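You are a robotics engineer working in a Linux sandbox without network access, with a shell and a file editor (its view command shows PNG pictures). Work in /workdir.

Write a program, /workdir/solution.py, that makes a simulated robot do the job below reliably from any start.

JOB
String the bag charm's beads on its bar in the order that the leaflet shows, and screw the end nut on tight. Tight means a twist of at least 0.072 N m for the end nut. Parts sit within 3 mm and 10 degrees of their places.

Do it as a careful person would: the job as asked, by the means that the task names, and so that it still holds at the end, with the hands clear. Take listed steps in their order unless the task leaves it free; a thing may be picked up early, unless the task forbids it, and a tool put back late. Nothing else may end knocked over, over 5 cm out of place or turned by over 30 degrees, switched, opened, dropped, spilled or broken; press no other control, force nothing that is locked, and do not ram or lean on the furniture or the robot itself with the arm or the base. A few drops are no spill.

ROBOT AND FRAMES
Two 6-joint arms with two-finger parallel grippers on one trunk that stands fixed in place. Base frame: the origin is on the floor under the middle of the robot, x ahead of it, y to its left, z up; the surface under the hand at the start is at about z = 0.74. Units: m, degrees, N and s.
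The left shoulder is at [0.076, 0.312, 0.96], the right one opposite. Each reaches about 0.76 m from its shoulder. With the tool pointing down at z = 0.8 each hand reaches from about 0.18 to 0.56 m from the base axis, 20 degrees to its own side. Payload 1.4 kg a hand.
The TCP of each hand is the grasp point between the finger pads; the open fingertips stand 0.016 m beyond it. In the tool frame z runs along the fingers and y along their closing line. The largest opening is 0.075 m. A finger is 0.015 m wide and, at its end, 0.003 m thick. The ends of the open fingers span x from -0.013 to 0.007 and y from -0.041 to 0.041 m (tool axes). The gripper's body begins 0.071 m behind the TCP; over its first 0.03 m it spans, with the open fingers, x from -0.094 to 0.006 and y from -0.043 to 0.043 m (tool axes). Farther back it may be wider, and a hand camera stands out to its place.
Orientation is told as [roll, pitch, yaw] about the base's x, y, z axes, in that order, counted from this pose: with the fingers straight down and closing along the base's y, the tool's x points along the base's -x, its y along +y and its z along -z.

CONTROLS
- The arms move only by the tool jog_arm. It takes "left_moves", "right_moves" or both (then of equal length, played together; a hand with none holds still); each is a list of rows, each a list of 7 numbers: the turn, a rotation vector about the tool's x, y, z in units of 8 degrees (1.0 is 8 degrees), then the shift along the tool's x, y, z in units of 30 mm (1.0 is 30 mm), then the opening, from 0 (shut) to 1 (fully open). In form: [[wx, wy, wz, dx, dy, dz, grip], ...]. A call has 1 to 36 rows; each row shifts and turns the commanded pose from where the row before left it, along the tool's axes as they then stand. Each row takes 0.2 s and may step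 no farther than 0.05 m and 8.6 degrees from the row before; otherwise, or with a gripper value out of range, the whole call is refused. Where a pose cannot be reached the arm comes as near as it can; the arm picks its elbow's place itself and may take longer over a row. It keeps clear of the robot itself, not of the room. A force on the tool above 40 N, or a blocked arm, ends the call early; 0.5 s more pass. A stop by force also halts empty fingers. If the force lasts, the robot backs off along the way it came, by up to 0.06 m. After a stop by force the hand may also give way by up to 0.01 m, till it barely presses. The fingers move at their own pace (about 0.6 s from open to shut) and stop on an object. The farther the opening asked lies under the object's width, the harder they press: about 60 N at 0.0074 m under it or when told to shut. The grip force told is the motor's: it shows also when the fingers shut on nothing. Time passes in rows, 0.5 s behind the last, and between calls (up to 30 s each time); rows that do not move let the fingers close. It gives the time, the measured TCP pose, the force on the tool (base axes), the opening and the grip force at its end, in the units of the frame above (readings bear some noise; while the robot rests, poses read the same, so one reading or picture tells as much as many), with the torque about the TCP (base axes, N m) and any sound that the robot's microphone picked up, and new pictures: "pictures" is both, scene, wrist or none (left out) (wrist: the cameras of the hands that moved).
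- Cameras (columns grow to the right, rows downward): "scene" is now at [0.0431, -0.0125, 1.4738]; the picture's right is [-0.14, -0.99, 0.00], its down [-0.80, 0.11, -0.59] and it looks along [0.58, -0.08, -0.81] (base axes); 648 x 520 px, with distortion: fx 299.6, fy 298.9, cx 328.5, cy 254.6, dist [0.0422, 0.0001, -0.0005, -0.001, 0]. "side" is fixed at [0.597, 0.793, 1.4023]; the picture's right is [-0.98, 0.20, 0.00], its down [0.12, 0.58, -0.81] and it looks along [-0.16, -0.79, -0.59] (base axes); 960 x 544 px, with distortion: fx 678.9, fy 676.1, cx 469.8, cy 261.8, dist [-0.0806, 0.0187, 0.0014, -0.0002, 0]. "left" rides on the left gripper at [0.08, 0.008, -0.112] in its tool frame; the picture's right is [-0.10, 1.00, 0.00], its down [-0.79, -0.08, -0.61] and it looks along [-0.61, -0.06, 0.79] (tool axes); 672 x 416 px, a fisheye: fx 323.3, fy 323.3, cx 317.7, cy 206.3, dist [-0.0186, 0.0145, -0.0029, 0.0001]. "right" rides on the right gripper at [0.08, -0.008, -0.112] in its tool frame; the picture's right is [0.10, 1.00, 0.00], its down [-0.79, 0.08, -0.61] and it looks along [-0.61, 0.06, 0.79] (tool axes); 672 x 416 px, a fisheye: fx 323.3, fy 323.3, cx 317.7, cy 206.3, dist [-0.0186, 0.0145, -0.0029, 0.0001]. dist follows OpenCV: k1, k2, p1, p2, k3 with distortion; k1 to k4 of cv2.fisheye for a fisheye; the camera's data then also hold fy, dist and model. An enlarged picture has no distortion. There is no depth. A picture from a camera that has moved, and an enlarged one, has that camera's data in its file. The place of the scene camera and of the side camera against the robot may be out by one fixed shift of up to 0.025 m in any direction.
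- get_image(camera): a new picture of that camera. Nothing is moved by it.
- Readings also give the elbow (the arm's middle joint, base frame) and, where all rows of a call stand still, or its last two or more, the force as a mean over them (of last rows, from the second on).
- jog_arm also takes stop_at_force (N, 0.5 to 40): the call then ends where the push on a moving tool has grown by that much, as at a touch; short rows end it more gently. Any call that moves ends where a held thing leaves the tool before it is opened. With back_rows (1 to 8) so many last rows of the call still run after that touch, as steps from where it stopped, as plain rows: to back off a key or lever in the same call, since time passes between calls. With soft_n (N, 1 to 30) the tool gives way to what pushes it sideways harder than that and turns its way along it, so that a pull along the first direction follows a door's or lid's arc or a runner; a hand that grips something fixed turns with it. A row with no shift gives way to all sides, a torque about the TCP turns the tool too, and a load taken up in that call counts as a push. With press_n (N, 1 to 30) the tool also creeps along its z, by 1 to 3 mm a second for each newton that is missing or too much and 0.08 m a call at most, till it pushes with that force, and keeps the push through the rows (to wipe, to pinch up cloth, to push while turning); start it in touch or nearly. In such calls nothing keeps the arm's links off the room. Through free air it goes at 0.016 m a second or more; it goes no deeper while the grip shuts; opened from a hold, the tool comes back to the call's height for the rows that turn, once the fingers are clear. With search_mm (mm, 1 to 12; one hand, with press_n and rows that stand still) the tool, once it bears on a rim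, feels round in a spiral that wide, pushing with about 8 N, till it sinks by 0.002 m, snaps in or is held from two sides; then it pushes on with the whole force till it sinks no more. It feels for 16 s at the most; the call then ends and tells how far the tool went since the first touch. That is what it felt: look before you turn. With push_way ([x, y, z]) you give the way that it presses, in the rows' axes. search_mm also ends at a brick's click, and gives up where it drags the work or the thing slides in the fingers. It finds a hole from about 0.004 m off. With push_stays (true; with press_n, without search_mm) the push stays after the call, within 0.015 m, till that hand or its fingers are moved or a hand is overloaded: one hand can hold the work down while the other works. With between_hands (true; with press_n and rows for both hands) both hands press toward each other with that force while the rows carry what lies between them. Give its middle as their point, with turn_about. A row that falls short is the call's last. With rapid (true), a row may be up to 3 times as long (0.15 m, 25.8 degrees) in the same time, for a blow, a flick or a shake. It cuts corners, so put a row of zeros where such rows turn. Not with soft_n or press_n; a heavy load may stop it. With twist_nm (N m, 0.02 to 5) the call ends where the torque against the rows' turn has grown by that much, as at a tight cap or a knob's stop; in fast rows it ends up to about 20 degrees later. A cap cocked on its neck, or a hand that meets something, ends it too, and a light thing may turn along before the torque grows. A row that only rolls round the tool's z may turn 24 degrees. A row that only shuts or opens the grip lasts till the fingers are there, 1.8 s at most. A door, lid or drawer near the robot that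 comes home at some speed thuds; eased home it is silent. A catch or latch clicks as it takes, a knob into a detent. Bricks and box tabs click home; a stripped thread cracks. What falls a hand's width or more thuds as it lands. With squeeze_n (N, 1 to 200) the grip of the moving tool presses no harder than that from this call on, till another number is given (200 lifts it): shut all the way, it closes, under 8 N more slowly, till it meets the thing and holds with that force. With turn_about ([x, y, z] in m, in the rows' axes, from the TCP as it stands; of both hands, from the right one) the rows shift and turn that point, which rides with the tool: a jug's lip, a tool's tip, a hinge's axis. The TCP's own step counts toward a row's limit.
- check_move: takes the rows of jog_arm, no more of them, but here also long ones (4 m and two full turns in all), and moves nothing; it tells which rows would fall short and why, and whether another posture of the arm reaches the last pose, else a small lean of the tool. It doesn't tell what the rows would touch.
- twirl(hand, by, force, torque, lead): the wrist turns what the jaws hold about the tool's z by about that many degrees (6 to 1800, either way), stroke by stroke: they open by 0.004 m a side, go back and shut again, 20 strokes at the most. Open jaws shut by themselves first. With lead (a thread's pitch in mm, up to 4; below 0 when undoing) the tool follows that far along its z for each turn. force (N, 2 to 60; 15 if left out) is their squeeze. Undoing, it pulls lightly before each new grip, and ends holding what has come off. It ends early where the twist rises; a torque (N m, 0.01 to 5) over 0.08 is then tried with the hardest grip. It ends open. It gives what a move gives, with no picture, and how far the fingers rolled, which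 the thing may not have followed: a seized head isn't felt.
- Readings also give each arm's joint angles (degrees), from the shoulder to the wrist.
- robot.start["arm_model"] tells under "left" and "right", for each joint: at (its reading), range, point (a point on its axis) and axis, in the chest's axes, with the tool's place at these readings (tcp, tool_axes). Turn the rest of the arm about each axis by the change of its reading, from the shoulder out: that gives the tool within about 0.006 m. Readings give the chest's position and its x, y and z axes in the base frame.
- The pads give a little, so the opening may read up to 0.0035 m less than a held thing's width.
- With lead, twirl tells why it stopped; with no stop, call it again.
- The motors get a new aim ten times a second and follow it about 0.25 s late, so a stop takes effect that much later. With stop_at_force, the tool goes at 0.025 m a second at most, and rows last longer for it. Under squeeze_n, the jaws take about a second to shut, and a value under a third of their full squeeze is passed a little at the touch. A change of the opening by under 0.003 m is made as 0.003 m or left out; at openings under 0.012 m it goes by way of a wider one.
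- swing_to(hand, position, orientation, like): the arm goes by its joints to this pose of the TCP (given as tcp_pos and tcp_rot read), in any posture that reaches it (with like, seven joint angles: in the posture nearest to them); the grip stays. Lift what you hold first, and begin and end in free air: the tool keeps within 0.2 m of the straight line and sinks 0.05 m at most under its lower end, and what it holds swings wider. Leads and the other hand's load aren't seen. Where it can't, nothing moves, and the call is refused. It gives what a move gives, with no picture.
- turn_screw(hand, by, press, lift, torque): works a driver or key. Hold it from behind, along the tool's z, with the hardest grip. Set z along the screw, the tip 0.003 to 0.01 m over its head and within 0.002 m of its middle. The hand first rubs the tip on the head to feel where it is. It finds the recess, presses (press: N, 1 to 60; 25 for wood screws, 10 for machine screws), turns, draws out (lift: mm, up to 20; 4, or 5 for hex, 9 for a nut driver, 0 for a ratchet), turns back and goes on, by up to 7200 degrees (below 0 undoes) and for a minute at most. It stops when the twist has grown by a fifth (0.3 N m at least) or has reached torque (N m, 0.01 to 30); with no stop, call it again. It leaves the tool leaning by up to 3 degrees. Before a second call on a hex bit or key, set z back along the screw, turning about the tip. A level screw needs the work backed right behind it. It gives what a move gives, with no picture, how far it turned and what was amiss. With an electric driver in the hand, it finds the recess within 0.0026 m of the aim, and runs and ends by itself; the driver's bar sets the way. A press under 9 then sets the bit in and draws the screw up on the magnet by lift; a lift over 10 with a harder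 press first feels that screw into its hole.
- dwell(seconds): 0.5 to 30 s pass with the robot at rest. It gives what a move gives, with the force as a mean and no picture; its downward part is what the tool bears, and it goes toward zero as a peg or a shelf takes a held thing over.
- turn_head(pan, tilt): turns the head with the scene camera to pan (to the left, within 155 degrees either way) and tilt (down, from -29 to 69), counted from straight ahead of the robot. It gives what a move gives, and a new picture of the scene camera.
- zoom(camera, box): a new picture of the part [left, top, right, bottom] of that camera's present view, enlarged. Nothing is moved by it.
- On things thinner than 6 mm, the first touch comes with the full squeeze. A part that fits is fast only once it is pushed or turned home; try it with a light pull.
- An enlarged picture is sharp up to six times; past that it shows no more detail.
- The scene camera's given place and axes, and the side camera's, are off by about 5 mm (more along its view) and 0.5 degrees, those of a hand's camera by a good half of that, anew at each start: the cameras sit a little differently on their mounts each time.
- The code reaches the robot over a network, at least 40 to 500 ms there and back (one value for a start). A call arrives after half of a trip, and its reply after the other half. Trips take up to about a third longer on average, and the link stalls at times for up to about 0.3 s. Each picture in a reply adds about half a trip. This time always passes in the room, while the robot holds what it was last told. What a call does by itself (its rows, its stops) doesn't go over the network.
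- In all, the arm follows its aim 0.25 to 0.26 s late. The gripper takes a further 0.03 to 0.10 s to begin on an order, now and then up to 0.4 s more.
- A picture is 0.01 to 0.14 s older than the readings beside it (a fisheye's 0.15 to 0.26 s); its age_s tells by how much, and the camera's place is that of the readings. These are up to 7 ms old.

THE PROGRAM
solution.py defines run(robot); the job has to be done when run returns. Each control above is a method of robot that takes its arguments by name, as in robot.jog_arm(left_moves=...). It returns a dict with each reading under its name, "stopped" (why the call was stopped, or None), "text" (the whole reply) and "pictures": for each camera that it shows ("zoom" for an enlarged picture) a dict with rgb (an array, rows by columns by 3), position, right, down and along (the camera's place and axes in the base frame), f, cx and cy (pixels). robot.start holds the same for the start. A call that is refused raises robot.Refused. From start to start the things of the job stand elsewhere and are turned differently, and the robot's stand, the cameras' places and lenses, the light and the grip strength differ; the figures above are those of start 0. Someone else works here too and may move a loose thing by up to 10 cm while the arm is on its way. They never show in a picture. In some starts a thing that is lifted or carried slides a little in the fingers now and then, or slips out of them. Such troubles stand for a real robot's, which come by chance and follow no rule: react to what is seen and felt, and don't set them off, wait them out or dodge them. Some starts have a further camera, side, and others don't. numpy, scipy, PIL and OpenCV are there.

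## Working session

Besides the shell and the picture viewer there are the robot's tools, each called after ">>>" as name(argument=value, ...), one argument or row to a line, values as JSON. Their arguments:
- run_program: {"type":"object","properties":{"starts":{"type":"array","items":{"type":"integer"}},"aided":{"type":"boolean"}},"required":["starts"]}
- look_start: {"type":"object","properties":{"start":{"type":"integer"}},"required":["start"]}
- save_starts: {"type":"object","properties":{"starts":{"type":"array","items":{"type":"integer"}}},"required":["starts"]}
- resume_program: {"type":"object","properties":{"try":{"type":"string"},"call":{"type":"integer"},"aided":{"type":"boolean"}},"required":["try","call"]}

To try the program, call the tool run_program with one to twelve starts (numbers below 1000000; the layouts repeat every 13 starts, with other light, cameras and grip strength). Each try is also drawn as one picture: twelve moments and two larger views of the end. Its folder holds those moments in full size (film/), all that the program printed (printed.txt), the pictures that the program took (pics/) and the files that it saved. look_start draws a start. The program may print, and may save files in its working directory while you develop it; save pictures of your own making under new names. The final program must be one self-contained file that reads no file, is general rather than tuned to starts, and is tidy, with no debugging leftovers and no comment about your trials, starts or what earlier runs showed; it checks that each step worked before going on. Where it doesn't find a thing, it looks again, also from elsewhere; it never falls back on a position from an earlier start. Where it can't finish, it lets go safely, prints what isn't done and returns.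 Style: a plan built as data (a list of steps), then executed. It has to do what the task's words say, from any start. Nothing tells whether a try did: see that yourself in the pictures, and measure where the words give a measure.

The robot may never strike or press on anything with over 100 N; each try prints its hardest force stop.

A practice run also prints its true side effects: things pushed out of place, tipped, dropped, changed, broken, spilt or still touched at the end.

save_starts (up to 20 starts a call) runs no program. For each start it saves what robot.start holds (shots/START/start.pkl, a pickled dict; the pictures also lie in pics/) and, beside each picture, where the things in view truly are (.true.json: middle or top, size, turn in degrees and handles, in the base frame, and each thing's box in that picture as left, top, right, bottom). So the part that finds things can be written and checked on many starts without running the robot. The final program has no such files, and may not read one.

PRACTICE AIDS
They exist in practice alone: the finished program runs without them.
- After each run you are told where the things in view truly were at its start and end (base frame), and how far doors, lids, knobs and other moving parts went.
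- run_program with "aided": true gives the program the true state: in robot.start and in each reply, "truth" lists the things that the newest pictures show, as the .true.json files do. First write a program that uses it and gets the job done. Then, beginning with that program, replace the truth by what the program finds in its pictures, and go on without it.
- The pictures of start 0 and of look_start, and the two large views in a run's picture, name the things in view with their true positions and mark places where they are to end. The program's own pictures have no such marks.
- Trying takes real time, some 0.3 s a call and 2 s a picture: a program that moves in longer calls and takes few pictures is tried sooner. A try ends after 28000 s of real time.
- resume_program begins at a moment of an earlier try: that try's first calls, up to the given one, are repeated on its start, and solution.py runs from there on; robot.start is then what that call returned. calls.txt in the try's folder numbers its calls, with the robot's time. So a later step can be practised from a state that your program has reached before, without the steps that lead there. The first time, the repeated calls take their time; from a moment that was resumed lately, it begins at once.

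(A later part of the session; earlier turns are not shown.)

```bash
cd /workdir && cat src/f_arm.py src/g_site.py src/h_plan.py
```

```text
# --------------------------------------------------------------------------------------------------- arms

class Trouble(Exception):
    """A step did not work as meant."""


TIPS = np.array([0.0, 0.0, 0.016])
CORNER = np.array([0.005, 0.0, 0.016])
WIDEST = 0.075


class Arm:
    """One arm with its hand and camera. Poses are those of the arm's own readings."""
    ROW_SHIFT, ROW_TURN, ROWS = 0.03, 8.0, 36

    def __init__(self, robot, side):
        self.robot, self.side, self.sign = robot, side, 1 if side == 'left' else -1
        self.chain = Chain(robot.start, side)
        self._read(robot.start)
        self.aim, self.opening = self.pose, WIDEST
        self.lag = Pose(np.zeros(3), np.eye(3))
        self.lens = robot.start['pictures'].get(side) or robot.get_image(camera=side)['pictures'][side]
        self.mount = self.pose.inverse() @ View(self.lens).camera
        self.mount_error, self.grey = np.zeros(3), np.full(3, 128.0)
        self.kind = self.hold = None

    def _read(self, reply):
        self.pose = Pose(np.array(reply[self.side + '_tcp_pos']), euler('xyz', *reply[self.side + '_tcp_rot']) @ DOWN)
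        self.width, self.torque = reply[self.side + '_width'], np.array(reply[self.side + '_ft_torque'])

    def _rows(self, goal):
        """Rows from the present aim to a goal, rounded as the controller rounds them."""
        turn = np.degrees(norm(turn_of(self.aim.R.T @ goal.R)))
        for left in range(int(max(norm(goal.p - self.aim.p) / 0.045, turn / 8.3)) + 1, 0, -1):
            shift = np.round(self.aim.local(goal.p) / left, 4)
            turn = np.round(np.degrees(turn_of(self.aim.R.T @ goal.R)) / left, 1)
            self.aim = self.aim @ Pose(shift, turned(np.radians(turn)))
            yield [float(v) for v in (*turn / self.ROW_TURN, *shift / self.ROW_SHIFT, self.opening / WIDEST)]

    def _play(self, rows, **options):
        """Plays rows; tells whether they ended early at the twist that the options ask for."""
        for first in range(0, len(rows), self.ROWS):
            try:
                reply = self.robot.jog_arm(**{self.side + '_moves': rows[first:first + self.ROWS]}, **options)
            except self.robot.Refused as refusal:
                self.aim = self.pose
                raise Trouble(f'the {self.side} arm refused a move: {refusal}')
            self._read(reply)
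            heard(reply)  #DEV
            if reply['stopped']:
                log('  stop:', reply['stopped'])  #DEV
                self.aim = self.pose
                if 'twist_nm' in options and ('twist' in reply['stopped'] or 'torque' in reply['stopped']):
                    return True
                raise Trouble(f'the {self.side} arm {reply["stopped"].split(";")[0]}')
        return False

    def move(self, *goals, **options):
        return self._play([row for goal in goals for row in self._rows(goal)], **options)

    def shift(self, way, step=4 * MM):
        """Moves the aim in a straight line, by about step a row."""
        count, begin = int(norm(way) / step) + 1, self.aim
        self.move(*[begin.shifted(way * min(k / count, 1)) for k in range(1, count + 2)])

    def grip(self, opening, **options):
        self.opening = min(opening, WIDEST)
        self._play([[0.0] * 6 + [self.opening / WIDEST]] * 2, **options)

    def ease(self, goal, by_way_of=()):
        """Comes down to a pose with each joint turning the same way every time, and allows for the last lag."""
        aim = Pose(goal.p - self.lag.p, self.lag.R.T @ goal.R)
        q = self.chain.inverse(aim.p, aim.R)
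        rise = self.chain.inverse(aim.p + 15 * MM * UP, aim.R) - q
        rise = np.where(rise < -0.1, -1, 1) * np.clip(np.abs(rise), 1.3, 8.0)
        exact = self.chain.forward(q).inverse() @ aim
        self.move(*by_way_of, *[self.chain.forward(q + part * rise) @ exact for part in (1, 1, 0.6, 0.3, 0.1, 0, 0, 0)])
        lag = self.pose.p - aim.p
        if norm(lag) > 0.035:
            self.aim = self.aim.shifted(lag / 2)
            raise Trouble(f'the {self.side} arm fell short by {norm(lag) / MM:.0f} mm')
        self.lag = Pose(lag, self.pose.R @ aim.R.T)

    @property
    def eye(self):
        return self.pose.place(self.mount.p + self.mount_error)

    def look(self, centre, half):
        """An enlarged picture from the hand's camera of what lies within half of centre."""
        whole = View(self.lens, Pose(self.eye, self.pose.R @ self.mount.R))
        size = np.array(whole.rgb.shape[1::-1]) - 1
        radius = int(np.clip(whole.K[0, 0] * half / norm(centre - self.eye), 56, size.min() // 2))
        middle = np.clip(whole.pixel(centre), radius, size - radius).astype(int)
        box = [int(v) for v in (*middle - radius, *middle + radius)]
        reply = self.robot.zoom(camera=self.side, box=box)
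        keep(reply)  #DEV
        view = View(reply['pictures']['zoom'])
        view.n = _Z[0] - 1  #DEV
        view.camera = view.camera.shifted(self.pose.R @ self.mount_error)
        return view

    def calibrate(self):
        """Finds where the camera sits on its mount from how it sees the fingertips, and how it sees the table."""
        self.grip(0.05)
        tips = self.pose.place(TIPS)
        view = self.look(tips - 0.008 * self.pose.axis, 0.052)
        jaws = finger(self.width, 1).joined(finger(self.width, -1))
        fit = find(view, jaws, tips, [self.pose.R], 0.012, np.arange(0.91, 1.1, 0.03), 6, 3, depth=0.01, tilt=0.5)
        log(self.side, 'mount', (TIPS - self.pose.local(fit.pose.p)) / MM, fit.outline)  #DEV
        if fit.outline < 0.55:
            raise Trouble(f'the {self.side} camera does not show the fingertips')
        self.mount_error = self.mount_error + TIPS - self.pose.local(fit.pose.p)
        self.grey = np.median(view.colours_about(tips + 0.02 * self.pose.axis, 0.02), 0)

    def fingers(self):
        """The corners of both fingers in the tool's frame."""
        return [finger(self.width, side, 45).corners + TIPS for side in (1, -1)]


# ----------------------------------------------------------------------------------------------- the site

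def hand_balls(opening):
    """Rows of centre and radius, in the tool's frame, of balls that cover a hand; the large ones allow a margin."""
    balls = [(x, side * (opening / 2 / MM + 1.5), 14.5, 1.5) for x in (4.5, 1.5, -1.5, -4.5, -7) for side in (1, -1)]
    for z in 11, 7, 2, -4, -11, -20, -31, -44, -58:
        radius = np.interp(z, [-58, -10, 16], [13, 3.7, 1.5])
        balls += [(x, side * (opening / 2 / MM + radius), z, radius)
                  for x in (7 - min(radius, 5), -7 - 0.8 * (16 - z) + radius) for side in (1, -1)]
    balls += [(x, y, -86, 26) for x in (-78, -44, -10) for y in (-26, 0, 26)]
    balls += [(-44, 0, -125, 48), (-44, 0, -166, 50), (15, 0, -112, 24), (48, 0, -112, 24), (80, 0, -112, 29)]
    return np.array(balls) * MM


def carried(balls, p, R):
    """The centres of the balls for each tool pose."""
    return p[..., None, :] + balls[:, :3] @ np.swapaxes(R, -1, -2)


@dataclass
class Solid:
    """A box, given by its middle and half sizes, grown by radius about its own z."""
    pose: Pose
    half: tuple
    radius: float = 0.0

    @classmethod
    def post(cls, foot, radius, height):
        return cls(Pose(foot + UP * height / 2, np.eye(3)), (0, 0, height / 2), radius)

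    def distance(self, points):
        over = np.abs(self.pose.local(points)) - self.half
        plan = norm(np.maximum(over[..., :2], 0)) + np.minimum(over[..., :2].max(-1), 0) - self.radius
        return np.where((plan > 0) & (over[..., 2] > 0), np.hypot(plan, over[..., 2]), np.maximum(plan, over[..., 2]))


def clearance(solids, balls, p, R):
    centres = carried(balls, p, R)
    return np.min([(solid.distance(centres) - balls[:, 3]).min(-1) for solid in solids], axis=0)


class Site:
    """What stands where, as the scene camera saw it, and the ways of the arms around it."""
    PLINTH = Solid(Pose(np.array([-0.2, 0, 0.67]), np.eye(3)), (0.38, 0.8, 0.19))
    HALF_WIDTH = 0.6

    def __init__(self, arms):
        self.arms = arms
        self.furniture = None
        self.sightings, self.strung = [], []
        self.offset = np.zeros(3)

    @property
    def free(self):
        """How much of the bar stands over the beads."""
        return BAR_LENGTH - sum(2 * kind.shape.top for kind in self.strung)

    @property
    def bar(self):
        return bar_end(self.free, self.strung[-1].shape if self.strung else None)

    def crown(self, eye, cap):
        """What shows from eye of the last beads on the bar under a cap, all about the last bead's middle."""
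        *_, under, last = [kind.shape for kind in self.strung]
        crown, drop = last.past(eye, [cap]), (last.top + under.top) * UP
        if not (last.sides or under.sides):
            crown = crown.joined(under.past(eye + drop, [last.corners + drop]), -drop)
            crown.extent = drop[2] + under.top
        return crown

    def other(self, arm):
        return self.arms[1 - self.arms.index(arm)]

    def best(self, kind):
        return next((sighting for sighting in self.sightings if sighting.kind is kind), None)

    def forget(self, sighting):
        self.sightings = [other for other in self.sightings if other is not sighting]

    def solids(self, but=None):
        """Everything to keep clear of, but for one sighting."""
        furniture = self.furniture
        solids = [self.PLINTH, Solid(Pose(np.array([0.5, 0, TABLE - 0.1]), np.eye(3)), (1, 1, 0.1)),
                  Solid(furniture.leaflet, LEAFLET.corners.max(0) + 6 * MM)]
        solids += [Solid(Pose(furniture.block.p + [0, side * (self.HALF_WIDTH + 0.2), 0], np.eye(3)), (1, 0.2, 1))
                   for side in (1, -1)]
        solids.append(Solid.post(furniture.block.p, 0.016, BAR_ABOVE_BLOCK))
        solids += [Solid(top.shifted(UP * shape.bottom / 2), np.ptp(shape.corners, axis=0) / 2)
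                   for top, shape in furniture.tops]
        posts = [(pin, 2 * MM, 7 * MM) for board in furniture.boards for pin in board.place(PINS)
                 if but is None or norm((pin - but.pose.p)[:2]) > 5 * MM]
        for sighting in self.sightings:
            if sighting is not but and (sighting.score > 20 or sighting is self.best(sighting.kind)):
                rise = sighting.kind.shape.depth(sighting.pose.R)
                posts.append((sighting.pose.p - rise * UP, sighting.kind.shape.radius + 2 * MM, 2 * rise))
        return solids + [Solid.post(*post) for post in posts]

    def hand_solids(self, pose, opening=0.04):
        balls = hand_balls(opening)
        balls = balls[(balls[:, 3] > 4.5 * MM) | (balls[:, 2] > 12 * MM) & (balls[:, 0] > 3 * MM)]
        return [Solid.post(centre - UP * radius, radius, 2 * radius)
                for centre, radius in zip(pose.place(balls[:, :3]), balls[:, 3])]

    def route(self, arm, goal):
        """The shortest of a few ways to a goal, raised or drawn in, that keeps clear of everything."""
        solids = self.solids() + self.hand_solids(self.other(arm).pose) if self.furniture else [self.PLINTH]
        balls = hand_balls(max(arm.width, arm.opening))
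        if arm.kind:
            balls = np.vstack([balls, [*arm.hold.p, arm.kind.shape.extent]])
        ends = [arm.pose, goal]
        needed = [min(0.014, clearance(solids, balls, end.p, end.R) - 2 * MM) for end in ends]
        ways = []
        for height in 0.0, 0.81, 0.85, 0.89, 0.93, 0.97, 1.02:
            for pulls in (0, 0), (0.07, 0), (0, 0.07), (0.07, 0.07), (0.15, 0.15):
                lifted = [end.shifted(UP * max(height - end.p[2], 0)) for end in ends]
                drawn = [end.shifted(unit((arm.chain.base - end.p) * [1, 1, 0]) * pull) for end, pull in zip(lifted, pulls)]
                for way in ([ends[0], lifted[0], *drawn, lifted[1], ends[1]], [ends[0], *drawn, ends[1]]):
                    ways.append(way)
        best, best_gap = None, -np.inf
        for way in sorted(ways, key=lambda way: norm(np.diff([pose.p for pose in way], axis=0)).sum()):
            if min(arm.chain.margin(pose.p, pose.R) for pose in way[1:-1]) < min(2.0, arm.chain.margin(arm.pose.p, arm.pose.R)):
                continue
            legs = [joint_line(arm.chain, *leg) for leg in zip(way, way[1:])]
            p, R = (np.array([getattr(pose, part) for leg in legs for pose in leg]) for part in 'pR')
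            wanted = np.min([need + 0.2 * norm(p - end.p) for need, end in zip(needed, ends)] + [p[:, 0] * 0 + 0.014], 0)
            gap = (clearance(solids, balls, p, R) - wanted).min() if len(p) else 0.0
            if gap > best_gap:
                best, best_gap = legs, gap
            if gap >= 0:
                break
        if best_gap < -0.012:
            raise Trouble(f'the {arm.side} arm has no clear way')
        if best_gap < 0: log('tight route', best_gap / MM)  #DEV
        stride = 2 if arm.kind else 3
        return [pose for leg in best if leg for pose in leg[stride - 1:-1:stride] + leg[-1:] * 2]

    def travel(self, arm, goal):
        arm.ease(goal, [pose.shifted(-arm.lag.p) for pose in self.route(arm, goal.shifted(15 * MM * UP))])

    def park(self, arm):
        """Takes a hand out of the way and out of the scene camera's view."""
        y = self.furniture.block.p[1] + arm.sign * 0.4 if self.furniture else arm.sign * 0.33
        goal = Pose(np.array([0.25, y, 0.98]), lean(0, 0))
        if norm(goal.p - arm.pose.p) > 0.02:
            arm.move(*self.route(arm, goal))


def joint_line(chain, begin, end):
    """Poses a short way apart from begin to end, along which the joints turn evenly."""
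    first, last = chain.inverse(begin.p, begin.R), chain.inverse(end.p, end.R)
    count = int(np.ceil(max(norm(end.p - begin.p) / 0.013, np.abs(last - first).max() / 3) - 0.05))
    return [chain.forward(first + (last - first) * (k + 1) / count) for k in range(count)]


# ---------------------------------------------------------------------------------------- choosing grasps

LEANS = np.array([-33, -24, -15, -6, 3, 12, 21, 30, 35, 40, 45])
THREADING_LEANS = (30, 35, 40, 45)
REGRASP_COST = 6.0
UPRIGHT = 13.0


def upward(shape, axis):
    return -axis if shape.mirrored and axis[2] < 0 else axis


def tilt_of(shape, axis):
    return angle_between(upward(shape, axis), UP)


def over_foot(foot, yaw, tilt, rise=0.0, ahead=0.0):
    """Tool positions and axes that put the fingers' lowest edge just over a foot point."""
    R = lean(yaw, tilt)
    edge = TIPS + np.interp(tilt, [-30, 0, 35], [-6 * MM, 0, CORNER[0]])[..., None] * [1, 0, 0]
    forward = euler('Z', yaw)[..., 0]
    p = foot + np.asarray(2 * MM + rise)[..., None] * UP + np.asarray(ahead)[..., None] * forward
    return p - (R @ edge[..., None])[..., 0], R


def reach_cost(arm, p, R, lifts):
    margin = np.min([arm.chain.margin(p + lift * UP, R) for lift in lifts], axis=0)
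    return np.where(margin > 5, np.maximum(22 - margin, 0) / 9, np.inf)


@dataclass
class Grasp:
    arm: Arm
    yaw: float
    tilt: float
    rise: float
    ahead: float
    opening: float
    cost: float

    def pose(self, shape, part):
        """The hand's pose. It stays short of a glossy ball, whose mirroring rim makes it look farther than it is."""
        ahead = self.ahead - (3 if shape is ROUND else 1) * MM
        return Pose(*over_foot(part.p - shape.depth(part.R) * UP, self.yaw, self.tilt, self.rise, ahead))

    def like(self, other):
        return self.arm is other.arm and abs(wrap(self.yaw - other.yaw)) < 16 and abs(self.tilt - other.tilt) < 11


def jaw_cost(shape, part, closing):
    """How badly jaws closing along these level directions would seat on a part."""
    if shape is ROUND:
        return 0.0 * closing[:, 0]
    if tilt_of(shape, part.axis) > 35:
        off = np.abs(wrap(azimuth(closing) - azimuth(part.axis), 90))
        return 0.0 * off if shape is MELON else np.where(off < 13, off / 8, np.inf)
    if not shape.sides:
        return 0.0 * closing[:, 0]
    pitch = 360 / shape.sides
    return (np.abs(wrap(azimuth(closing @ part.R) - pitch / 2, pitch)) / 25) ** 2


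def grasps(site, arm, sighting):
    """For each bearing and lean of the hand, the best way to take a part without touching anything else."""
    shape, part = sighting.kind.shape, sighting.pose
    yaws = np.arange(-180, 180, 6) + (azimuth(part.axis) if tilt_of(shape, part.axis) > UPRIGHT else 0)
    yaw, tilt = grid(wrap(yaws), LEANS)
    foot = part.p - shape.depth(part.R) * UP
    p, R = over_foot(foot, yaw, tilt)
    cost = (reach_cost(arm, p, R, (0, 0.06)) + jaw_cost(shape, part, R[..., 1])
            + np.abs(wrap(yaw - azimuth(part.p - arm.chain.base))) / 120 + np.abs(tilt - 38) / 60)
    yaw, tilt, cost = (column[np.isfinite(cost)] for column in (yaw, tilt, cost))
    solids = [solid for solid in site.solids(but=sighting) if solid.distance(part.p) < 0.22]
    across = np.ptp(shape.corners @ part.R.T @ lean(yaw, tilt)[..., 1].T, axis=0)
    variants = [(rise * MM, ahead * MM, play * MM) for rise in (0, 2, 4) for ahead in (0, 3, -3) for play in (15, 9)]
    costs = []
    for rise, ahead, play in variants:
        p, R = over_foot(foot + 3 * MM * UP, yaw, tilt, rise, ahead)
        gap = clearance(solids, hand_balls(np.median(across) + play), p, R) / MM if len(yaw) else cost
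        shallow = max(0.0, rise + abs(ahead) + 6 * MM - shape.depth(part.R)) / MM
        costs.append(cost + np.maximum(3.5 - gap, 0) * 1.2 + np.where(gap < -1, np.inf, 0) + 0.4 * shallow
                     + (rise + abs(ahead)) / (5 * MM) + (15 * MM - play) / (8 * MM))
    costs = np.array(costs)
    return [Grasp(arm, yaw[k], tilt[k], *variants[best][:2], across[k] + variants[best][2], costs[best, k])
            for k, best in enumerate(costs.argmin(0)) if np.isfinite(costs[best, k])]


@dataclass
class Station:
    """How to work at the bar: the holding hand's bearing, how far it can turn a nut, and the watching hand's pose."""
    cost: float = np.inf
    yaw: float = 0.0
    tilt: float = 0.0
    sweep: float = 0.0
    watch: Pose = None


def watch_pose(site, watcher, holding, yaw):
    """The cost and pose from which the watcher's camera sees the bar's tip across the holding hand's own view."""
    across, distance, dip, aside = grid(np.arange(70, 131, 10), [0.19, 0.215, 0.24, 0.27], [15, 22], np.arange(-36, 37, 12))
    bearing = yaw - watcher.sign * across
    eye = site.furniture.tip - euler('ZY', bearing, dip)[..., 0] * distance[:, None]
    R = lean(bearing + aside, 55)
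    p = eye - R @ watcher.mount.p
    cost = (reach_cost(watcher, p, R, (0, 0.02)) + np.abs(across - 105) / 25 + (distance - 0.19) / 0.06
            + np.abs(aside) / 70 + dip / 50)
    near = np.argsort(cost)[:60]
    gap = clearance(site.hand_solids(holding) + site.solids()[:5], hand_balls(0.05), p[near], R[near])
    cost = cost[near] + np.where(gap > 0.015, np.maximum(0.035 - gap, 0) / 0.015, np.inf)
    best = near[cost.argmin()]
    return cost.min(), Pose(p[best], R[best])


def station(site, arm, tilt, turning):
    yaws = np.arange(-110, 111, 10)
    p, R = over_foot(site.furniture.tip, yaws, tilt + 0 * yaws)
    costs = reach_cost(arm, p, R, (-0.015, 0.045))
    best = Station()
    for k in np.flatnonzero(np.isfinite(costs)):
        sweep = min(90, 10 * (k - np.flatnonzero(np.append(True, np.isinf(costs[:k]))).max()))
        cost, watch = watch_pose(site, site.other(arm), Pose(p[k], R[k]), yaws[k])
        cost += costs[k] + ((90 - sweep) / 15 if sweep >= 40 else np.inf) if turning else costs[k]
        if cost < best.cost:
            best = Station(cost, yaws[k], tilt, sweep, watch)
    return best


class Bench:
    """Free places on the table to set a part down for a better grasp, with what each way of reaching them costs."""
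    YAWS = np.arange(-180, 180, 12)

    def __init__(self, site, sighting, stations):
        solids = site.solids(but=sighting)
        spots = np.column_stack(grid(np.arange(0.3, 0.47, 0.03), np.arange(-0.3, 0.31, 0.04), [TABLE]))
        room = np.min([solid.distance(spots + 8 * MM * UP) for solid in solids[2:]], axis=0)
        self.spots = spots[room > 0.035]
        spot, yaw, tilt = grid(np.arange(len(self.spots)), self.YAWS, LEANS)
        p, R = over_foot(self.spots[spot], yaw, tilt)
        large = hand_balls(0.035)[hand_balls(0.035)[:, 3] > 6 * MM]
        self.costs = {}
        for arm in site.arms:
            cost = reach_cost(arm, p, R, (0, 0.06)) + np.abs(wrap(yaw - azimuth(p - arm.chain.base))) / 120
            open_ = np.isfinite(cost)
            cost[open_] += np.where(clearance(solids, large, p[open_], R[open_]) > 6 * MM, 0, np.inf)
            self.costs[arm] = cost.reshape(len(self.spots), len(self.YAWS), len(LEANS))
        self.to_bar = np.min([self.costs[arm][..., list(LEANS).index(tilt)].min(1) + place.cost
                              for (arm, tilt), place in stations.items()], axis=0)
        self.to_stand = np.min([costs[..., -1] for costs in self.costs.values()], axis=0)

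    def best_put(self, arm, shape, axis, origin):
        """The cost, spot, bearing and lean for setting down a part whose axis is given in the tool's frame."""
        best = (np.inf,)
        carry = norm(self.spots - origin)[:, None] / 0.5
        for k, R in enumerate(lean(0, LEANS)):
            way = upward(shape, R @ axis)
            off = angle_between(way, UP)
            if off < 17:
                onward = np.minimum(self.to_bar, self.to_bar.min() + REGRASP_COST)[:, None] + off / 8
            else:
                ends = (0, 180) if shape.mirrored and off > 84 else (0,)
                stand = np.min([np.roll(self.to_stand, -round((azimuth(-way) + end) / 12), 1) for end in ends], axis=0)
                astray = min(abs(off - rest) for rest in shape.rests[1:])
                onward = REGRASP_COST + self.to_bar.min() + np.minimum(stand, REGRASP_COST) + (astray / 7) ** 2
            cost = self.costs[arm][..., k] + onward + carry
            if cost.min() < best[0]:
                spot, yaw = np.unravel_index(cost.argmin(), cost.shape)
                best = (cost.min(), self.spots[spot], self.YAWS[yaw], LEANS[k])
        return best


def choose_grasp(site, sighting, stations, failed, present=None):
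    """The grasp that gets a part onto the bar most surely, and whether it can go there without being set down."""
    shape = sighting.kind.shape
    options = [grasp for arm in site.arms for grasp in grasps(site, arm, sighting)]
    for grasp in options:
        grasp.cost += 2.5 * sum(grasp.like(other) for other in failed)
        grasp.cost -= 1.5 * (present is not None and grasp.like(present))
    upright = tilt_of(shape, sighting.pose.axis) < UPRIGHT
    plans = [(grasp.cost + stations[grasp.arm, grasp.tilt].cost, grasp, True) for grasp in options
             if upright and grasp.tilt in THREADING_LEANS]
    if min([plan[0] for plan in plans], default=np.inf) > min(place.cost for place in stations.values()) + REGRASP_COST:
        bench = Bench(site, sighting, stations)
        plans += [(grasp.cost + REGRASP_COST + bench.best_put(
            grasp.arm, shape, lean(grasp.yaw, grasp.tilt).T @ sighting.pose.axis, sighting.pose.p)[0], grasp, False)
            for grasp in options]
    cost, grasp, to_bar = min(plans, key=lambda plan: plan[0], default=(np.inf, None, False))
    if not np.isfinite(cost):
        raise Trouble(f'no hand can take the {sighting.kind.name} where it lies')
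    return grasp, to_bar
```

```bash
cd /workdir && cat src/i_handling.py src/j_bar.py
```

```text
# ---------------------------------------------------------------------------------------- handling a part

SQUEEZE = 20.0


class Lost(Trouble):
    """A part is not where it was thought to be."""


def looks_right(arm, view, kind, pose):
    """Whether the colour at a pose suits the kind, and suits no other kind of the same shape better."""
    colours = view.colours_about(pose.p, 0.7 * kind.shape.radius) / arm.grey
    tints = colours * np.mean(kind.brightness) / np.median(colours.max(1))
    rivals = [other.misfit(colours) for other in BEADS if other.shape is kind.shape and other is not kind]
    return kind.misfit(tints) < 1.3 and kind.misfit(colours) < min(rivals, default=np.inf)


def recognise(arm, kind, centre, reach):
    """The pose of a part that lies somewhere about centre, as the hand's camera sees it."""
    shape, view, others = kind.shape, arm.look(centre, reach + 0.022), []
    for _ in range(3):
        fit = find(view, shape, centre, shape.attitudes(shape.rests), reach, (0.94, 1, 1.06), hidden=others, tries=6)
        if fit.outline < 0.7 or fit.score < 25:
            tilts = range(0, 91 if shape.mirrored else 121, 15)
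            loose = find(view, shape, fit.pose.p, shape.attitudes(tilts, 15), 8 * MM, (0.97, 1.03), hidden=others, tries=6)
            fit = loose if loose.score > fit.score + 3 else fit
        right = looks_right(arm, view, kind, fit.pose)
        show('rec', view, shape, fit, right)  #DEV
        if right and fit.score > 9:
            return fit.pose
        others.append(fit.pose.place(shape.corners))
    raise Lost(f'the {kind.name} is not where it was seen')


def nudges(shape, pose, about, spread):
    """A pose's axes, and the same tipped about a direction and spun about its own axis."""
    spins = euler('Z', np.arange(0, 360 / shape.sides, 12) if shape.sides else [0])
    return [turned(about * np.radians(tip)) @ pose.R @ spin for tip in range(-spread, spread + 1, 12) for spin in spins]


def follow(arm, kind, pose):
    """Looks again at a part that was seen a moment ago."""
    view = arm.look(pose.p, 0.028)
    fit = find(view, kind.shape, pose.p, nudges(kind.shape, pose, UP, 0), 8 * MM, (0.97, 1, 1.03), tilt=5)
    show('fol', view, kind.shape, fit, (fit.pose.p - pose.p) / MM)  #DEV
    if fit.score < 9:
        return recognise(arm, kind, pose.p, 0.015)
    return view.steadied(fit.pose, pose)


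def check_hold(arm, view=None):
    """Finds how the part lies between the fingers now, and gives its pose."""
    shape, part = arm.kind.shape, arm.pose @ arm.hold
    if arm.width < 5 * MM:
        raise Lost(f'the {arm.kind.name} is not in the hand')
    view = view or arm.look(part.p, 0.028)
    fit = find(view, shape, part.p, nudges(shape, part, arm.pose.R[:, 1], 12), 7 * MM, (0.98, 1.02), tilt=12)
    if fit.outline < 0.55:
        tilts = range(0, 91 if shape.mirrored else 181, 15)
        loose = find(view, shape, part.p, shape.attitudes(tilts, 15), 10 * MM, (0.96, 1, 1.04), tries=6)
        fit = loose if loose.score > fit.score + 5 else fit
    show('hold', view, shape, fit, arm.pose.local(fit.pose.p) / MM, upward(shape, fit.pose.axis), arm.width / MM)  #DEV
    if fit.score > 5:
        arm.hold = arm.pose.inverse() @ view.steadied(fit.pose, part)
    return arm.pose @ arm.hold


def straddle(grasp, kind, part):
    """Lines the open fingers up over a part by eye and lowers them straight down around it; gives its pose."""
    arm, shape = grasp.arm, kind.shape
    above, drift = UP * (2 * shape.depth(part.R) + 3 * MM), np.zeros(3)
    for turn in range(8):
        arm.ease(grasp.pose(shape, part).shifted(above - drift))
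        part = follow(arm, kind, part)
        miss = grasp.pose(shape, part).p - arm.pose.p
        if norm((miss - drift)[:2]) > (1.3 + 0.35 * turn) * MM:
            continue
        arm.shift((miss[2] + 2 * MM) * UP)
        low = follow(arm, kind, part)
        miss = grasp.pose(shape, low).p - arm.pose.p
        log('  miss', miss / MM)  #DEV
        if norm(miss[:2]) < (2.4 + 0.3 * turn) * MM:
            arm.shift(min(miss[2] - 0.7 * MM, 0.0) * UP)
            log('  left', (grasp.pose(shape, low).p - arm.pose.p) / MM)  #DEV
            if arm.pose.p[2] > grasp.pose(shape, low).p[2] + 6.5 * MM:
                break
            return low
        drift = drift - 0.7 * miss * [1, 1, 0]
        arm.shift(above)
    raise Trouble(f'the fingers could not get down around the {kind.name}')


def pick(grasp, kind, part):
    arm = grasp.arm
    part = straddle(grasp, kind, part)
    arm.grip(0, squeeze_n=SQUEEZE)
    if not 6 * MM < arm.width < 2 * kind.shape.extent:
        raise Trouble(f'the fingers missed the {kind.name}')
    arm.kind, arm.hold = kind, arm.pose.inverse() @ part
    arm.shift(0.03 * UP)
    check_hold(arm)


def lower_to_touch(arm, most, step=3 * MM):
    """Lowers the hand by steps till it stays behind its aim; tells whether it did."""
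    lags = [arm.pose.p[2] - arm.aim.p[2]]
    for _ in range(int(most / step) + 1):
        arm.shift(-step * UP, step / 2)
        lags.append(arm.pose.p[2] - arm.aim.p[2])
        if len(lags) > 2 and lags[-1] - lags[-3] > 1.2 * step and lags[-1] - lags[-2] > 0.6 * step:
            log('  touch', np.diff(lags) / MM)  #DEV
            return True
    log('  no touch', np.diff(lags) / MM)  #DEV
    return False


def let_go(arm):
    arm.grip(arm.opening or arm.width + 0.016)
    arm.kind = arm.hold = None
    arm.shift(0.035 * UP, 7 * MM)


def set_down(site, arm, stations):
    """Puts the held part on a free spot of the table, standing if the hand can turn that far; gives its sighting."""
    kind = arm.kind
    cost, *put = Bench(site, None, stations).best_put(arm, kind.shape, arm.hold.axis, arm.pose.p)
    if not np.isfinite(cost):
        raise Trouble(f'there is no place to put the {kind.name}')
    spot, yaw, tilt = put
    log('  put', spot, yaw, tilt)  #DEV
    R = lean(yaw, tilt)
    part = Pose(spot + kind.shape.depth(R @ arm.hold.R) * UP, R @ arm.hold.R)
    site.travel(arm, (part @ arm.hold.inverse()).shifted(0.02 * UP))
    if not lower_to_touch(arm, 0.042):
        raise Trouble('the hand did not feel the table')
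    let_go(arm)
    tell(kind)  #DEV
    return Sighting(kind, part, 100.0)


# ------------------------------------------------------------------------------------------- at the bar

class Askew(Trouble):
    """The held part has to be set down and taken anew."""


def find_tip(view, bar, guess, reach, hidden=(), ranging=True):
    """The pose of the bar's tip; its distance is judged by its size if ranging, and else kept as guessed."""
    turns = euler('XY', *grid([-4, 0, 4], [-4, 0, 4])) if reach > 0.01 else [guess.R]
    scales = (0.92, 1, 1.08) if reach > 0.01 and ranging else (1,)
    fit = find(view, bar, guess.p, turns, reach, scales, 11, 6, hidden, depth=(4 if ranging else 0.3) * MM, tilt=3)
    show('bar', view, bar, fit, (fit.pose.p - guess.p) / MM)  #DEV
    if fit.score < 7:
        raise Trouble("the hand's camera does not show the bar's tip")
    return fit.pose


def find_hand(view, holder, guess, reach, hidden):
    """The pose of a hand that holds a part, by its fingers as the other hand's camera sees them from the side."""
    tips = guess @ Pose(TIPS, np.eye(3))
    eye, sight = tips.local(view.camera.p), unit(tips.p - view.camera.p)
    near = np.sign(eye[1])
    ahead = [finger(holder.width, near, 45).corners, holder.hold.place(holder.kind.shape.corners) - TIPS]
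    jaws = finger(holder.width, near, 24).joined(finger(holder.width, -near, 24).past(eye, ahead, 0.5 * MM))
    angles = np.radians([-8, -4, 0, 4, 8] if reach > 0.01 else [0])
    turns = [turned(roll * sight + yaw * UP) @ tips.R for roll in angles for yaw in angles]
    fit = find(view, jaws, tips.p, turns, reach, per_mm=5, tries=6, hidden=hidden, depth=1 * MM, tilt=2)
    show('jaws', view, jaws, fit, (fit.pose.p - tips.p) / MM, np.degrees(turn_of(fit.pose.R @ tips.R.T)))  #DEV
    if fit.score < 14:
        raise Trouble(f"the other hand's camera does not show the {holder.side} fingers")
    return Pose(view.level_with(fit.pose.p, tips.p), fit.pose.R) @ Pose(-TIPS, np.eye(3))


def find_held(view, holder, hand):
    """The pose of a held part seen from the side, looked for along the line on which the holder's camera sees it."""
    shape, part = holder.kind.shape, hand @ holder.hold
    along = unit(holder.hold.p - holder.pose.local(holder.eye))
    line = hand.R @ along
    across = unit(np.cross(line, np.cross(UP, line)))
    near = min((hand.place(corners) for corners in holder.fingers()), key=lambda c: norm(c[-1] - view.camera.p))
    turns = [part.R @ spin for spin in euler('Z', np.arange(-12, 13, 6) if shape.sides else [0])]
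    fits = [find(view, shape, part.p + way * line + MM * across, turns, 2.4 * MM, tries=3, hidden=[near],
                 depth=2 * MM, tilt=2.5) for way in np.arange(-8, 5, 4) * MM]
    strays = np.array([view.level_with(fit.pose.p, part.p) - part.p for fit in fits]) / MM
    best = np.argmax([fit.score for fit in fits] - 0.04 * (strays @ line) ** 2 - 0.6 * (strays @ across - 1) ** 2)
    show('side', view, shape, fits[best], strays[best] @ line, strays[best] @ across)  #DEV
    holder.hold = holder.hold.shifted(strays[best] @ line * MM * along)
    return fits[best].pose


def mouth(shape, part):
    return part.p + shape.bottom * upward(shape, part.axis)


class Threading:
    """One hand holds a part over the bar and the other watches from the side; each has its own idea of the tip.

    offset is the way from the tip to the part's lower mouth, tilt the turn from the bar's axis to the part's,
    and between takes poses from the holder's readings to the watcher's.
    """
    HOVER, NEAR, GAP = 0.045, 0.014, 5 * MM

    def __init__(self, site, holder, place):
        self.site, self.holder, self.watcher, self.place = site, holder, site.other(holder), place
        self.shape, self.bar = holder.kind.shape, site.bar
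        self.tips = {arm: Pose(site.furniture.tip, np.eye(3)) for arm in site.arms}
        self.offset = self.tilt = self.between = None

    def hover(self, height):
        """Brings the part upright over the tip, and finds the tip from there."""
        R = lean(self.place.yaw, self.place.tilt)
        middle = self.tips[self.holder].p + (height - self.shape.bottom) * UP
        self.site.travel(self.holder, Pose(middle - R @ self.holder.hold.p, R))
        self.sight_tip()

    def sight_tip(self):
        holder, shape = self.holder, self.shape
        part = check_hold(holder)
        view = holder.look(self.tips[holder].p - 6 * MM * UP, 0.05)
        self.tips[holder] = find_tip(view, self.bar, self.tips[holder], 0.036, [part.place(shape.corners)])
        self.offset = mouth(shape, part) - self.tips[holder].p

    def bring_watcher(self):
        """Lowers the part to near the tip, and lets the other hand's camera find first the fingers and then the tip."""
        holder, watcher = self.holder, self.watcher
        holder.ease(holder.pose.shifted(self.NEAR * UP - self.offset))
        self.site.travel(watcher, self.place.watch)
        guess = holder.pose.shifted(self.site.furniture.tip - self.tips[holder].p)
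        hand = find_hand(watcher.look(guess.p, 0.075), holder, guess, 0.042, self.blinkers())
        self.between = hand @ holder.pose.inverse()
        tip = Pose(self.between.place(self.tips[holder].p), np.eye(3))
        hidden = [(hand @ holder.hold).place(self.shape.corners), *map(hand.place, holder.fingers())]
        self.tips[watcher] = find_tip(watcher.look(tip.p, 0.035), self.bar, tip, 0.014, hidden, self.site.free < 0.012)

    def blinkers(self):
        return [self.watcher.pose.place(corners) for corners in self.watcher.fingers()]

    def gauge(self, tip_shows=True):
        """Measures the offset and the tilt with both cameras."""
        holder, watcher, shape = self.holder, self.watcher, self.shape
        middle = (holder.pose.place(holder.hold.p) + self.tips[holder].p) / 2
        half = 0.028 + max(0.0, middle[2] - self.tips[holder].p[2])
        own, side = holder.look(middle, half), watcher.look(self.between.place(middle + 4 * MM * UP), half + 4 * MM)
        part, guess = check_hold(holder, own), self.between @ holder.pose
        hand = find_hand(side, holder, guess, 9 * MM, self.blinkers())
        self.between = self.between.shifted(hand.place(TIPS) - guess.place(TIPS))
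        beside = find_held(side, holder, hand)
        if tip_shows:
            for arm, view, seen, reach in (holder, own, part, 8 * MM), (watcher, side, beside, 3 * MM):
                with suppress(Trouble):
                    self.tips[arm] = find_tip(view, self.bar, self.tips[arm], reach, [seen.place(shape.corners)],
                                              ranging=arm is holder)
        planes, offsets, tilts = [], [], []
        for view, seen, tip in (own, part, self.tips[holder]), (side, beside, self.tips[watcher]):
            plumb = turned(np.cross(tip.axis, UP))
            ray = plumb @ unit(mouth(shape, seen) - view.camera.p)
            across = unit(np.cross(ray, UP))
            planes.append(np.outer(across, across) if view is own else np.eye(3) - np.outer(ray, ray))
            offsets.append(planes[-1] @ plumb @ (view.camera.p - tip.p))
            tilts.append(planes[-1] @ (plumb @ upward(shape, seen.axis) - UP))
        self.offset = np.linalg.solve(sum(planes), sum(offsets))
        self.tilt = np.cross(UP, np.linalg.solve(sum(planes) + 9 * np.outer(UP, UP), sum(tilts)))
        log('  gauge', self.offset / MM, np.degrees(self.tilt[:2]), truly(holder.kind))  #DEV

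    def align(self, ahead=0.0):
        """Eases the part over the tip till its mouth is a little above it, and in line with the bar or so far ahead."""
        holder = self.holder
        place = self.GAP * UP + ahead * euler('Z', self.place.yaw)[:, 0]
        for turn in range(10):
            self.gauge()
            aside, tilt = norm((place - self.offset)[:2]), np.degrees(norm(self.tilt))
            if tilt > 22:
                raise Askew(f'the {holder.kind.name} lies askew in the hand')
            in_line = aside < (0.55 + 0.07 * turn) * MM and self.offset[2] < 9 * MM and tilt < 5.5 + turn
            if in_line or aside < 1.7 * MM and self.offset[2] < -1.0 * MM:
                return
            goal = holder.pose.shifted((place - self.offset) * (1.0 if aside > 1.2 * MM else 0.8))
            if tilt > 5 and turn < 6:
                goal = goal.swung(mouth(self.shape, goal @ holder.hold), -0.7 * self.tilt)
            if holder.chain.margin(goal.p, goal.R) < 1:
                raise Askew(f'the hand cannot hold the {holder.kind.name} upright over the bar')
            holder.ease(goal)
        raise Trouble(f'the {holder.kind.name} would not settle over the bar')

    def lower(self, depth):
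        """Lowers the part till the tip is about depth inside it; tells whether it went."""
        for push in range(4):
            entered = self.offset[2] < -2 * MM
            if push > 1 and not entered:
                break
            self.holder.shift(-(self.offset[2] + (depth if entered else 4 * MM)) * UP, 1.2 * MM)
            self.gauge(tip_shows=False)
            if norm(self.offset[:2]) > 5 * MM:
                break
            if self.offset[2] < -0.6 * depth:
                return True
        return False

    def put_on(self, depth):
        for ahead in 0, 0, 1.3 * MM, -1.3 * MM:
            self.align(ahead)
            if self.lower(depth):
                return
            self.holder.shift((self.GAP + 10 * MM - self.offset[2]) * UP, 2 * MM)
        raise Trouble(f'the {self.holder.kind.name} does not go over the tip')


def string_bead(site, holder, place):
    threading = Threading(site, holder, place)
    threading.hover(threading.HOVER)
    threading.bring_watcher()
    threading.put_on(min(1.6 * holder.kind.shape.top, 11 * MM))
    let_go(holder)


class Screwing(Threading):
    """Turns the nut down the bar in strokes about the bar's axis, with the hand leaning as it holds it.

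    begin is the hand's aim at the start of a stroke, and seat the nut's place in the tool's frame.
    """
    LEAD_IN, STROKES, SQUEEZE, OPENING = 8.0, 80, 45.0, 0.044
    TWIST, LEAST_TURNS = 0.1, 2.5

    def __init__(self, site, holder, place):
        super().__init__(site, holder, place)
        self.begin, self.seat, self.angle, self.turns = None, None, 0.0, 0.0
        self.trims, self.twists = np.zeros((2, 3)), []

    def aim_at(self, angle):
        """The hand's aim at an angle of the stroke, counted clockwise, trimmed between the stroke's two ends."""
        trim = self.trims[0] + (self.trims[1] - self.trims[0]) * angle / self.place.sweep
        return self.begin.swung(self.begin.place(self.seat), -np.radians(angle) * UP).shifted(trim)

    def swing(self, angle, sink=0.0, **options):
        """Turns the hand about the nut to an angle of the stroke; tells whether the nut's twist stopped it."""
        parts = [*np.linspace(0, 1, int(abs(angle - self.angle) / 7.5) + 2)[1:], 1, 1]
        stopped = self.holder.move(*[self.aim_at(self.angle + part * (angle - self.angle)).shifted(-part * sink * UP)
                                     for part in parts], **options)
        self.angle = np.degrees(turn_of(self.begin.R @ self.holder.aim.R.T)[2])
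        return stopped

    def rehearse(self):
        """Makes a stroke in the air to learn how far the nut would stray from the bar in it."""
        holder = self.holder
        self.seat = holder.hold.p
        self.hover(0.03)
        self.begin, before, tip = holder.aim, holder.pose.place(self.seat), self.tips[holder]
        self.swing(self.place.sweep)
        self.sight_tip()
        self.trims[1] = (before - tip.p) - (holder.pose.place(self.seat) - self.tips[holder].p)
        log('  strays', -self.trims[1] / MM, truly(END_NUT))  #DEV
        self.tips[holder] = tip

    def miss(self):
        """How far the nut is from its seat between the open fingers.

        The nut mirrors its surroundings along its outline, so its distance is taken from the beads under it.
        """
        guess = self.holder.pose.place(self.seat)
        view = self.holder.look(guess - 0.012 * UP, 0.038)
        last = self.site.strung[-1].shape
        rise = (last.top + 3 * MM - NUT.bottom) * UP
        crown = self.site.crown(view.camera.p - guess + rise, NUT.corners + rise)
        beads = find(view, crown, guess - rise, last.attitudes([0]), 0.014, (0.94, 0.98, 1.02, 1.06), tries=6,
                     depth=8 * MM, tilt=3)
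        show('crown', view, crown, beads, (beads.pose.p + rise - guess) / MM)  #DEV
        if beads.score < 10:
            raise Trouble("the hand's camera does not show the beads under the end nut")
        place = beads.pose.place(rise)
        nut = find(view, NUT, place, [beads.pose.R], 4 * MM, depth=2 * MM, tilt=2)
        show('nut', view, NUT, nut, (view.level_with(nut.pose.p, place) - guess) / MM, truly(END_NUT))  #DEV
        if nut.score < 8:
            raise Lost('the end nut is not on the bar')
        return view.level_with(nut.pose.p, place) - guess

    def regrip(self):
        """Goes back with open fingers to where a stroke begins, till they stand well around the nut, and grips it."""
        for turn in range(7):
            self.swing(0)
            self.swing(self.LEAD_IN)
            miss = self.miss()
            fine = norm(miss) < (2.5 + 0.5 * turn) * MM
            self.trims[0] += miss * (0.4 if fine else 0.75)
            if fine:
                self.holder.grip(0, squeeze_n=self.SQUEEZE)
                if self.holder.width > 0.8 * NUT.width:
                    return
                self.holder.grip(self.OPENING)
        raise Trouble('the fingers would not settle around the end nut')

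    def stroke(self, angle, sink=0.0, **options):
        """Turns the gripped nut and lets go of it; tells whether its twist ended the stroke."""
        first = self.angle
        try:
            stopped = self.swing(angle, sink, **options)
            self.twists.append(self.holder.torque[2])
            tell(END_NUT)  #DEV
        finally:
            self.holder.grip(self.OPENING)
        self.turns += (self.angle - first) / 360
        miss = self.miss()
        if angle == self.place.sweep and not stopped:
            self.trims[1] += 0.6 * miss
        log(' stroke', self.turns, self.twists[-1], stopped, self.angle, self.trims.ravel() / MM)  #DEV
        return stopped

    def set_on(self):
        """Lowers the nut onto the tip.

        The thread catches as soon as the nut is down, and lifting the nut then would lift the bar out of the block.
        """
        holder = self.holder
        self.hover(self.HOVER)
        self.bring_watcher()
        self.gauge()
        self.site.park(self.watcher)
        self.rehearse()
        self.hover(0.03)
        self.bring_watcher()
        self.align()
        self.seat, holder.kind, holder.hold = holder.hold.p, None, None
        holder.shift(-(self.offset[2] + 5 * MM) * UP, 1.2 * MM)
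        self.begin, self.angle = holder.aim, 0.0
        self.site.park(self.watcher)

    def start(self):
        """Sets the nut on the tip and gives it its first turn with a light push."""
        self.set_on()
        self.stroke(self.place.sweep, 1.5 * MM)
        seat = Pose(*over_foot(NUT.bottom * UP, 0.0, self.place.tilt, rise=-0.5 * MM)).local(np.zeros(3))
        self.begin, self.seat = self.begin @ Pose(self.seat - seat, np.eye(3)), seat
        while self.turns < 0.8:
            self.regrip()
            self.stroke(self.place.sweep, 1.5 * MM)

    def come_back(self):
        """Brings the open fingers down around the nut again if they have left it."""
        holder = self.holder
        if norm(holder.aim.p - self.aim_at(self.angle).p) > 0.02:
            holder.opening, self.angle = self.OPENING, 0.0
            self.site.travel(holder, self.aim_at(0).shifted(0.04 * UP))
            holder.shift(self.aim_at(0).p - holder.aim.p)

    def tighten(self):
        """Turns the nut till its twist stops a stroke, and then till a short stroke holds the full twist against it."""
        self.come_back()
        for _ in range(self.STROKES):
            self.regrip()
            if self.stroke(self.place.sweep, twist_nm=self.TWIST):
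                self.regrip()
                self.stroke(self.LEAD_IN + 30)
                if self.twists[-1] - np.median(self.twists) > self.TWIST and self.turns > self.LEAST_TURNS:
                    return let_go(self.holder)
        raise Trouble('the end nut does not get tight')
```

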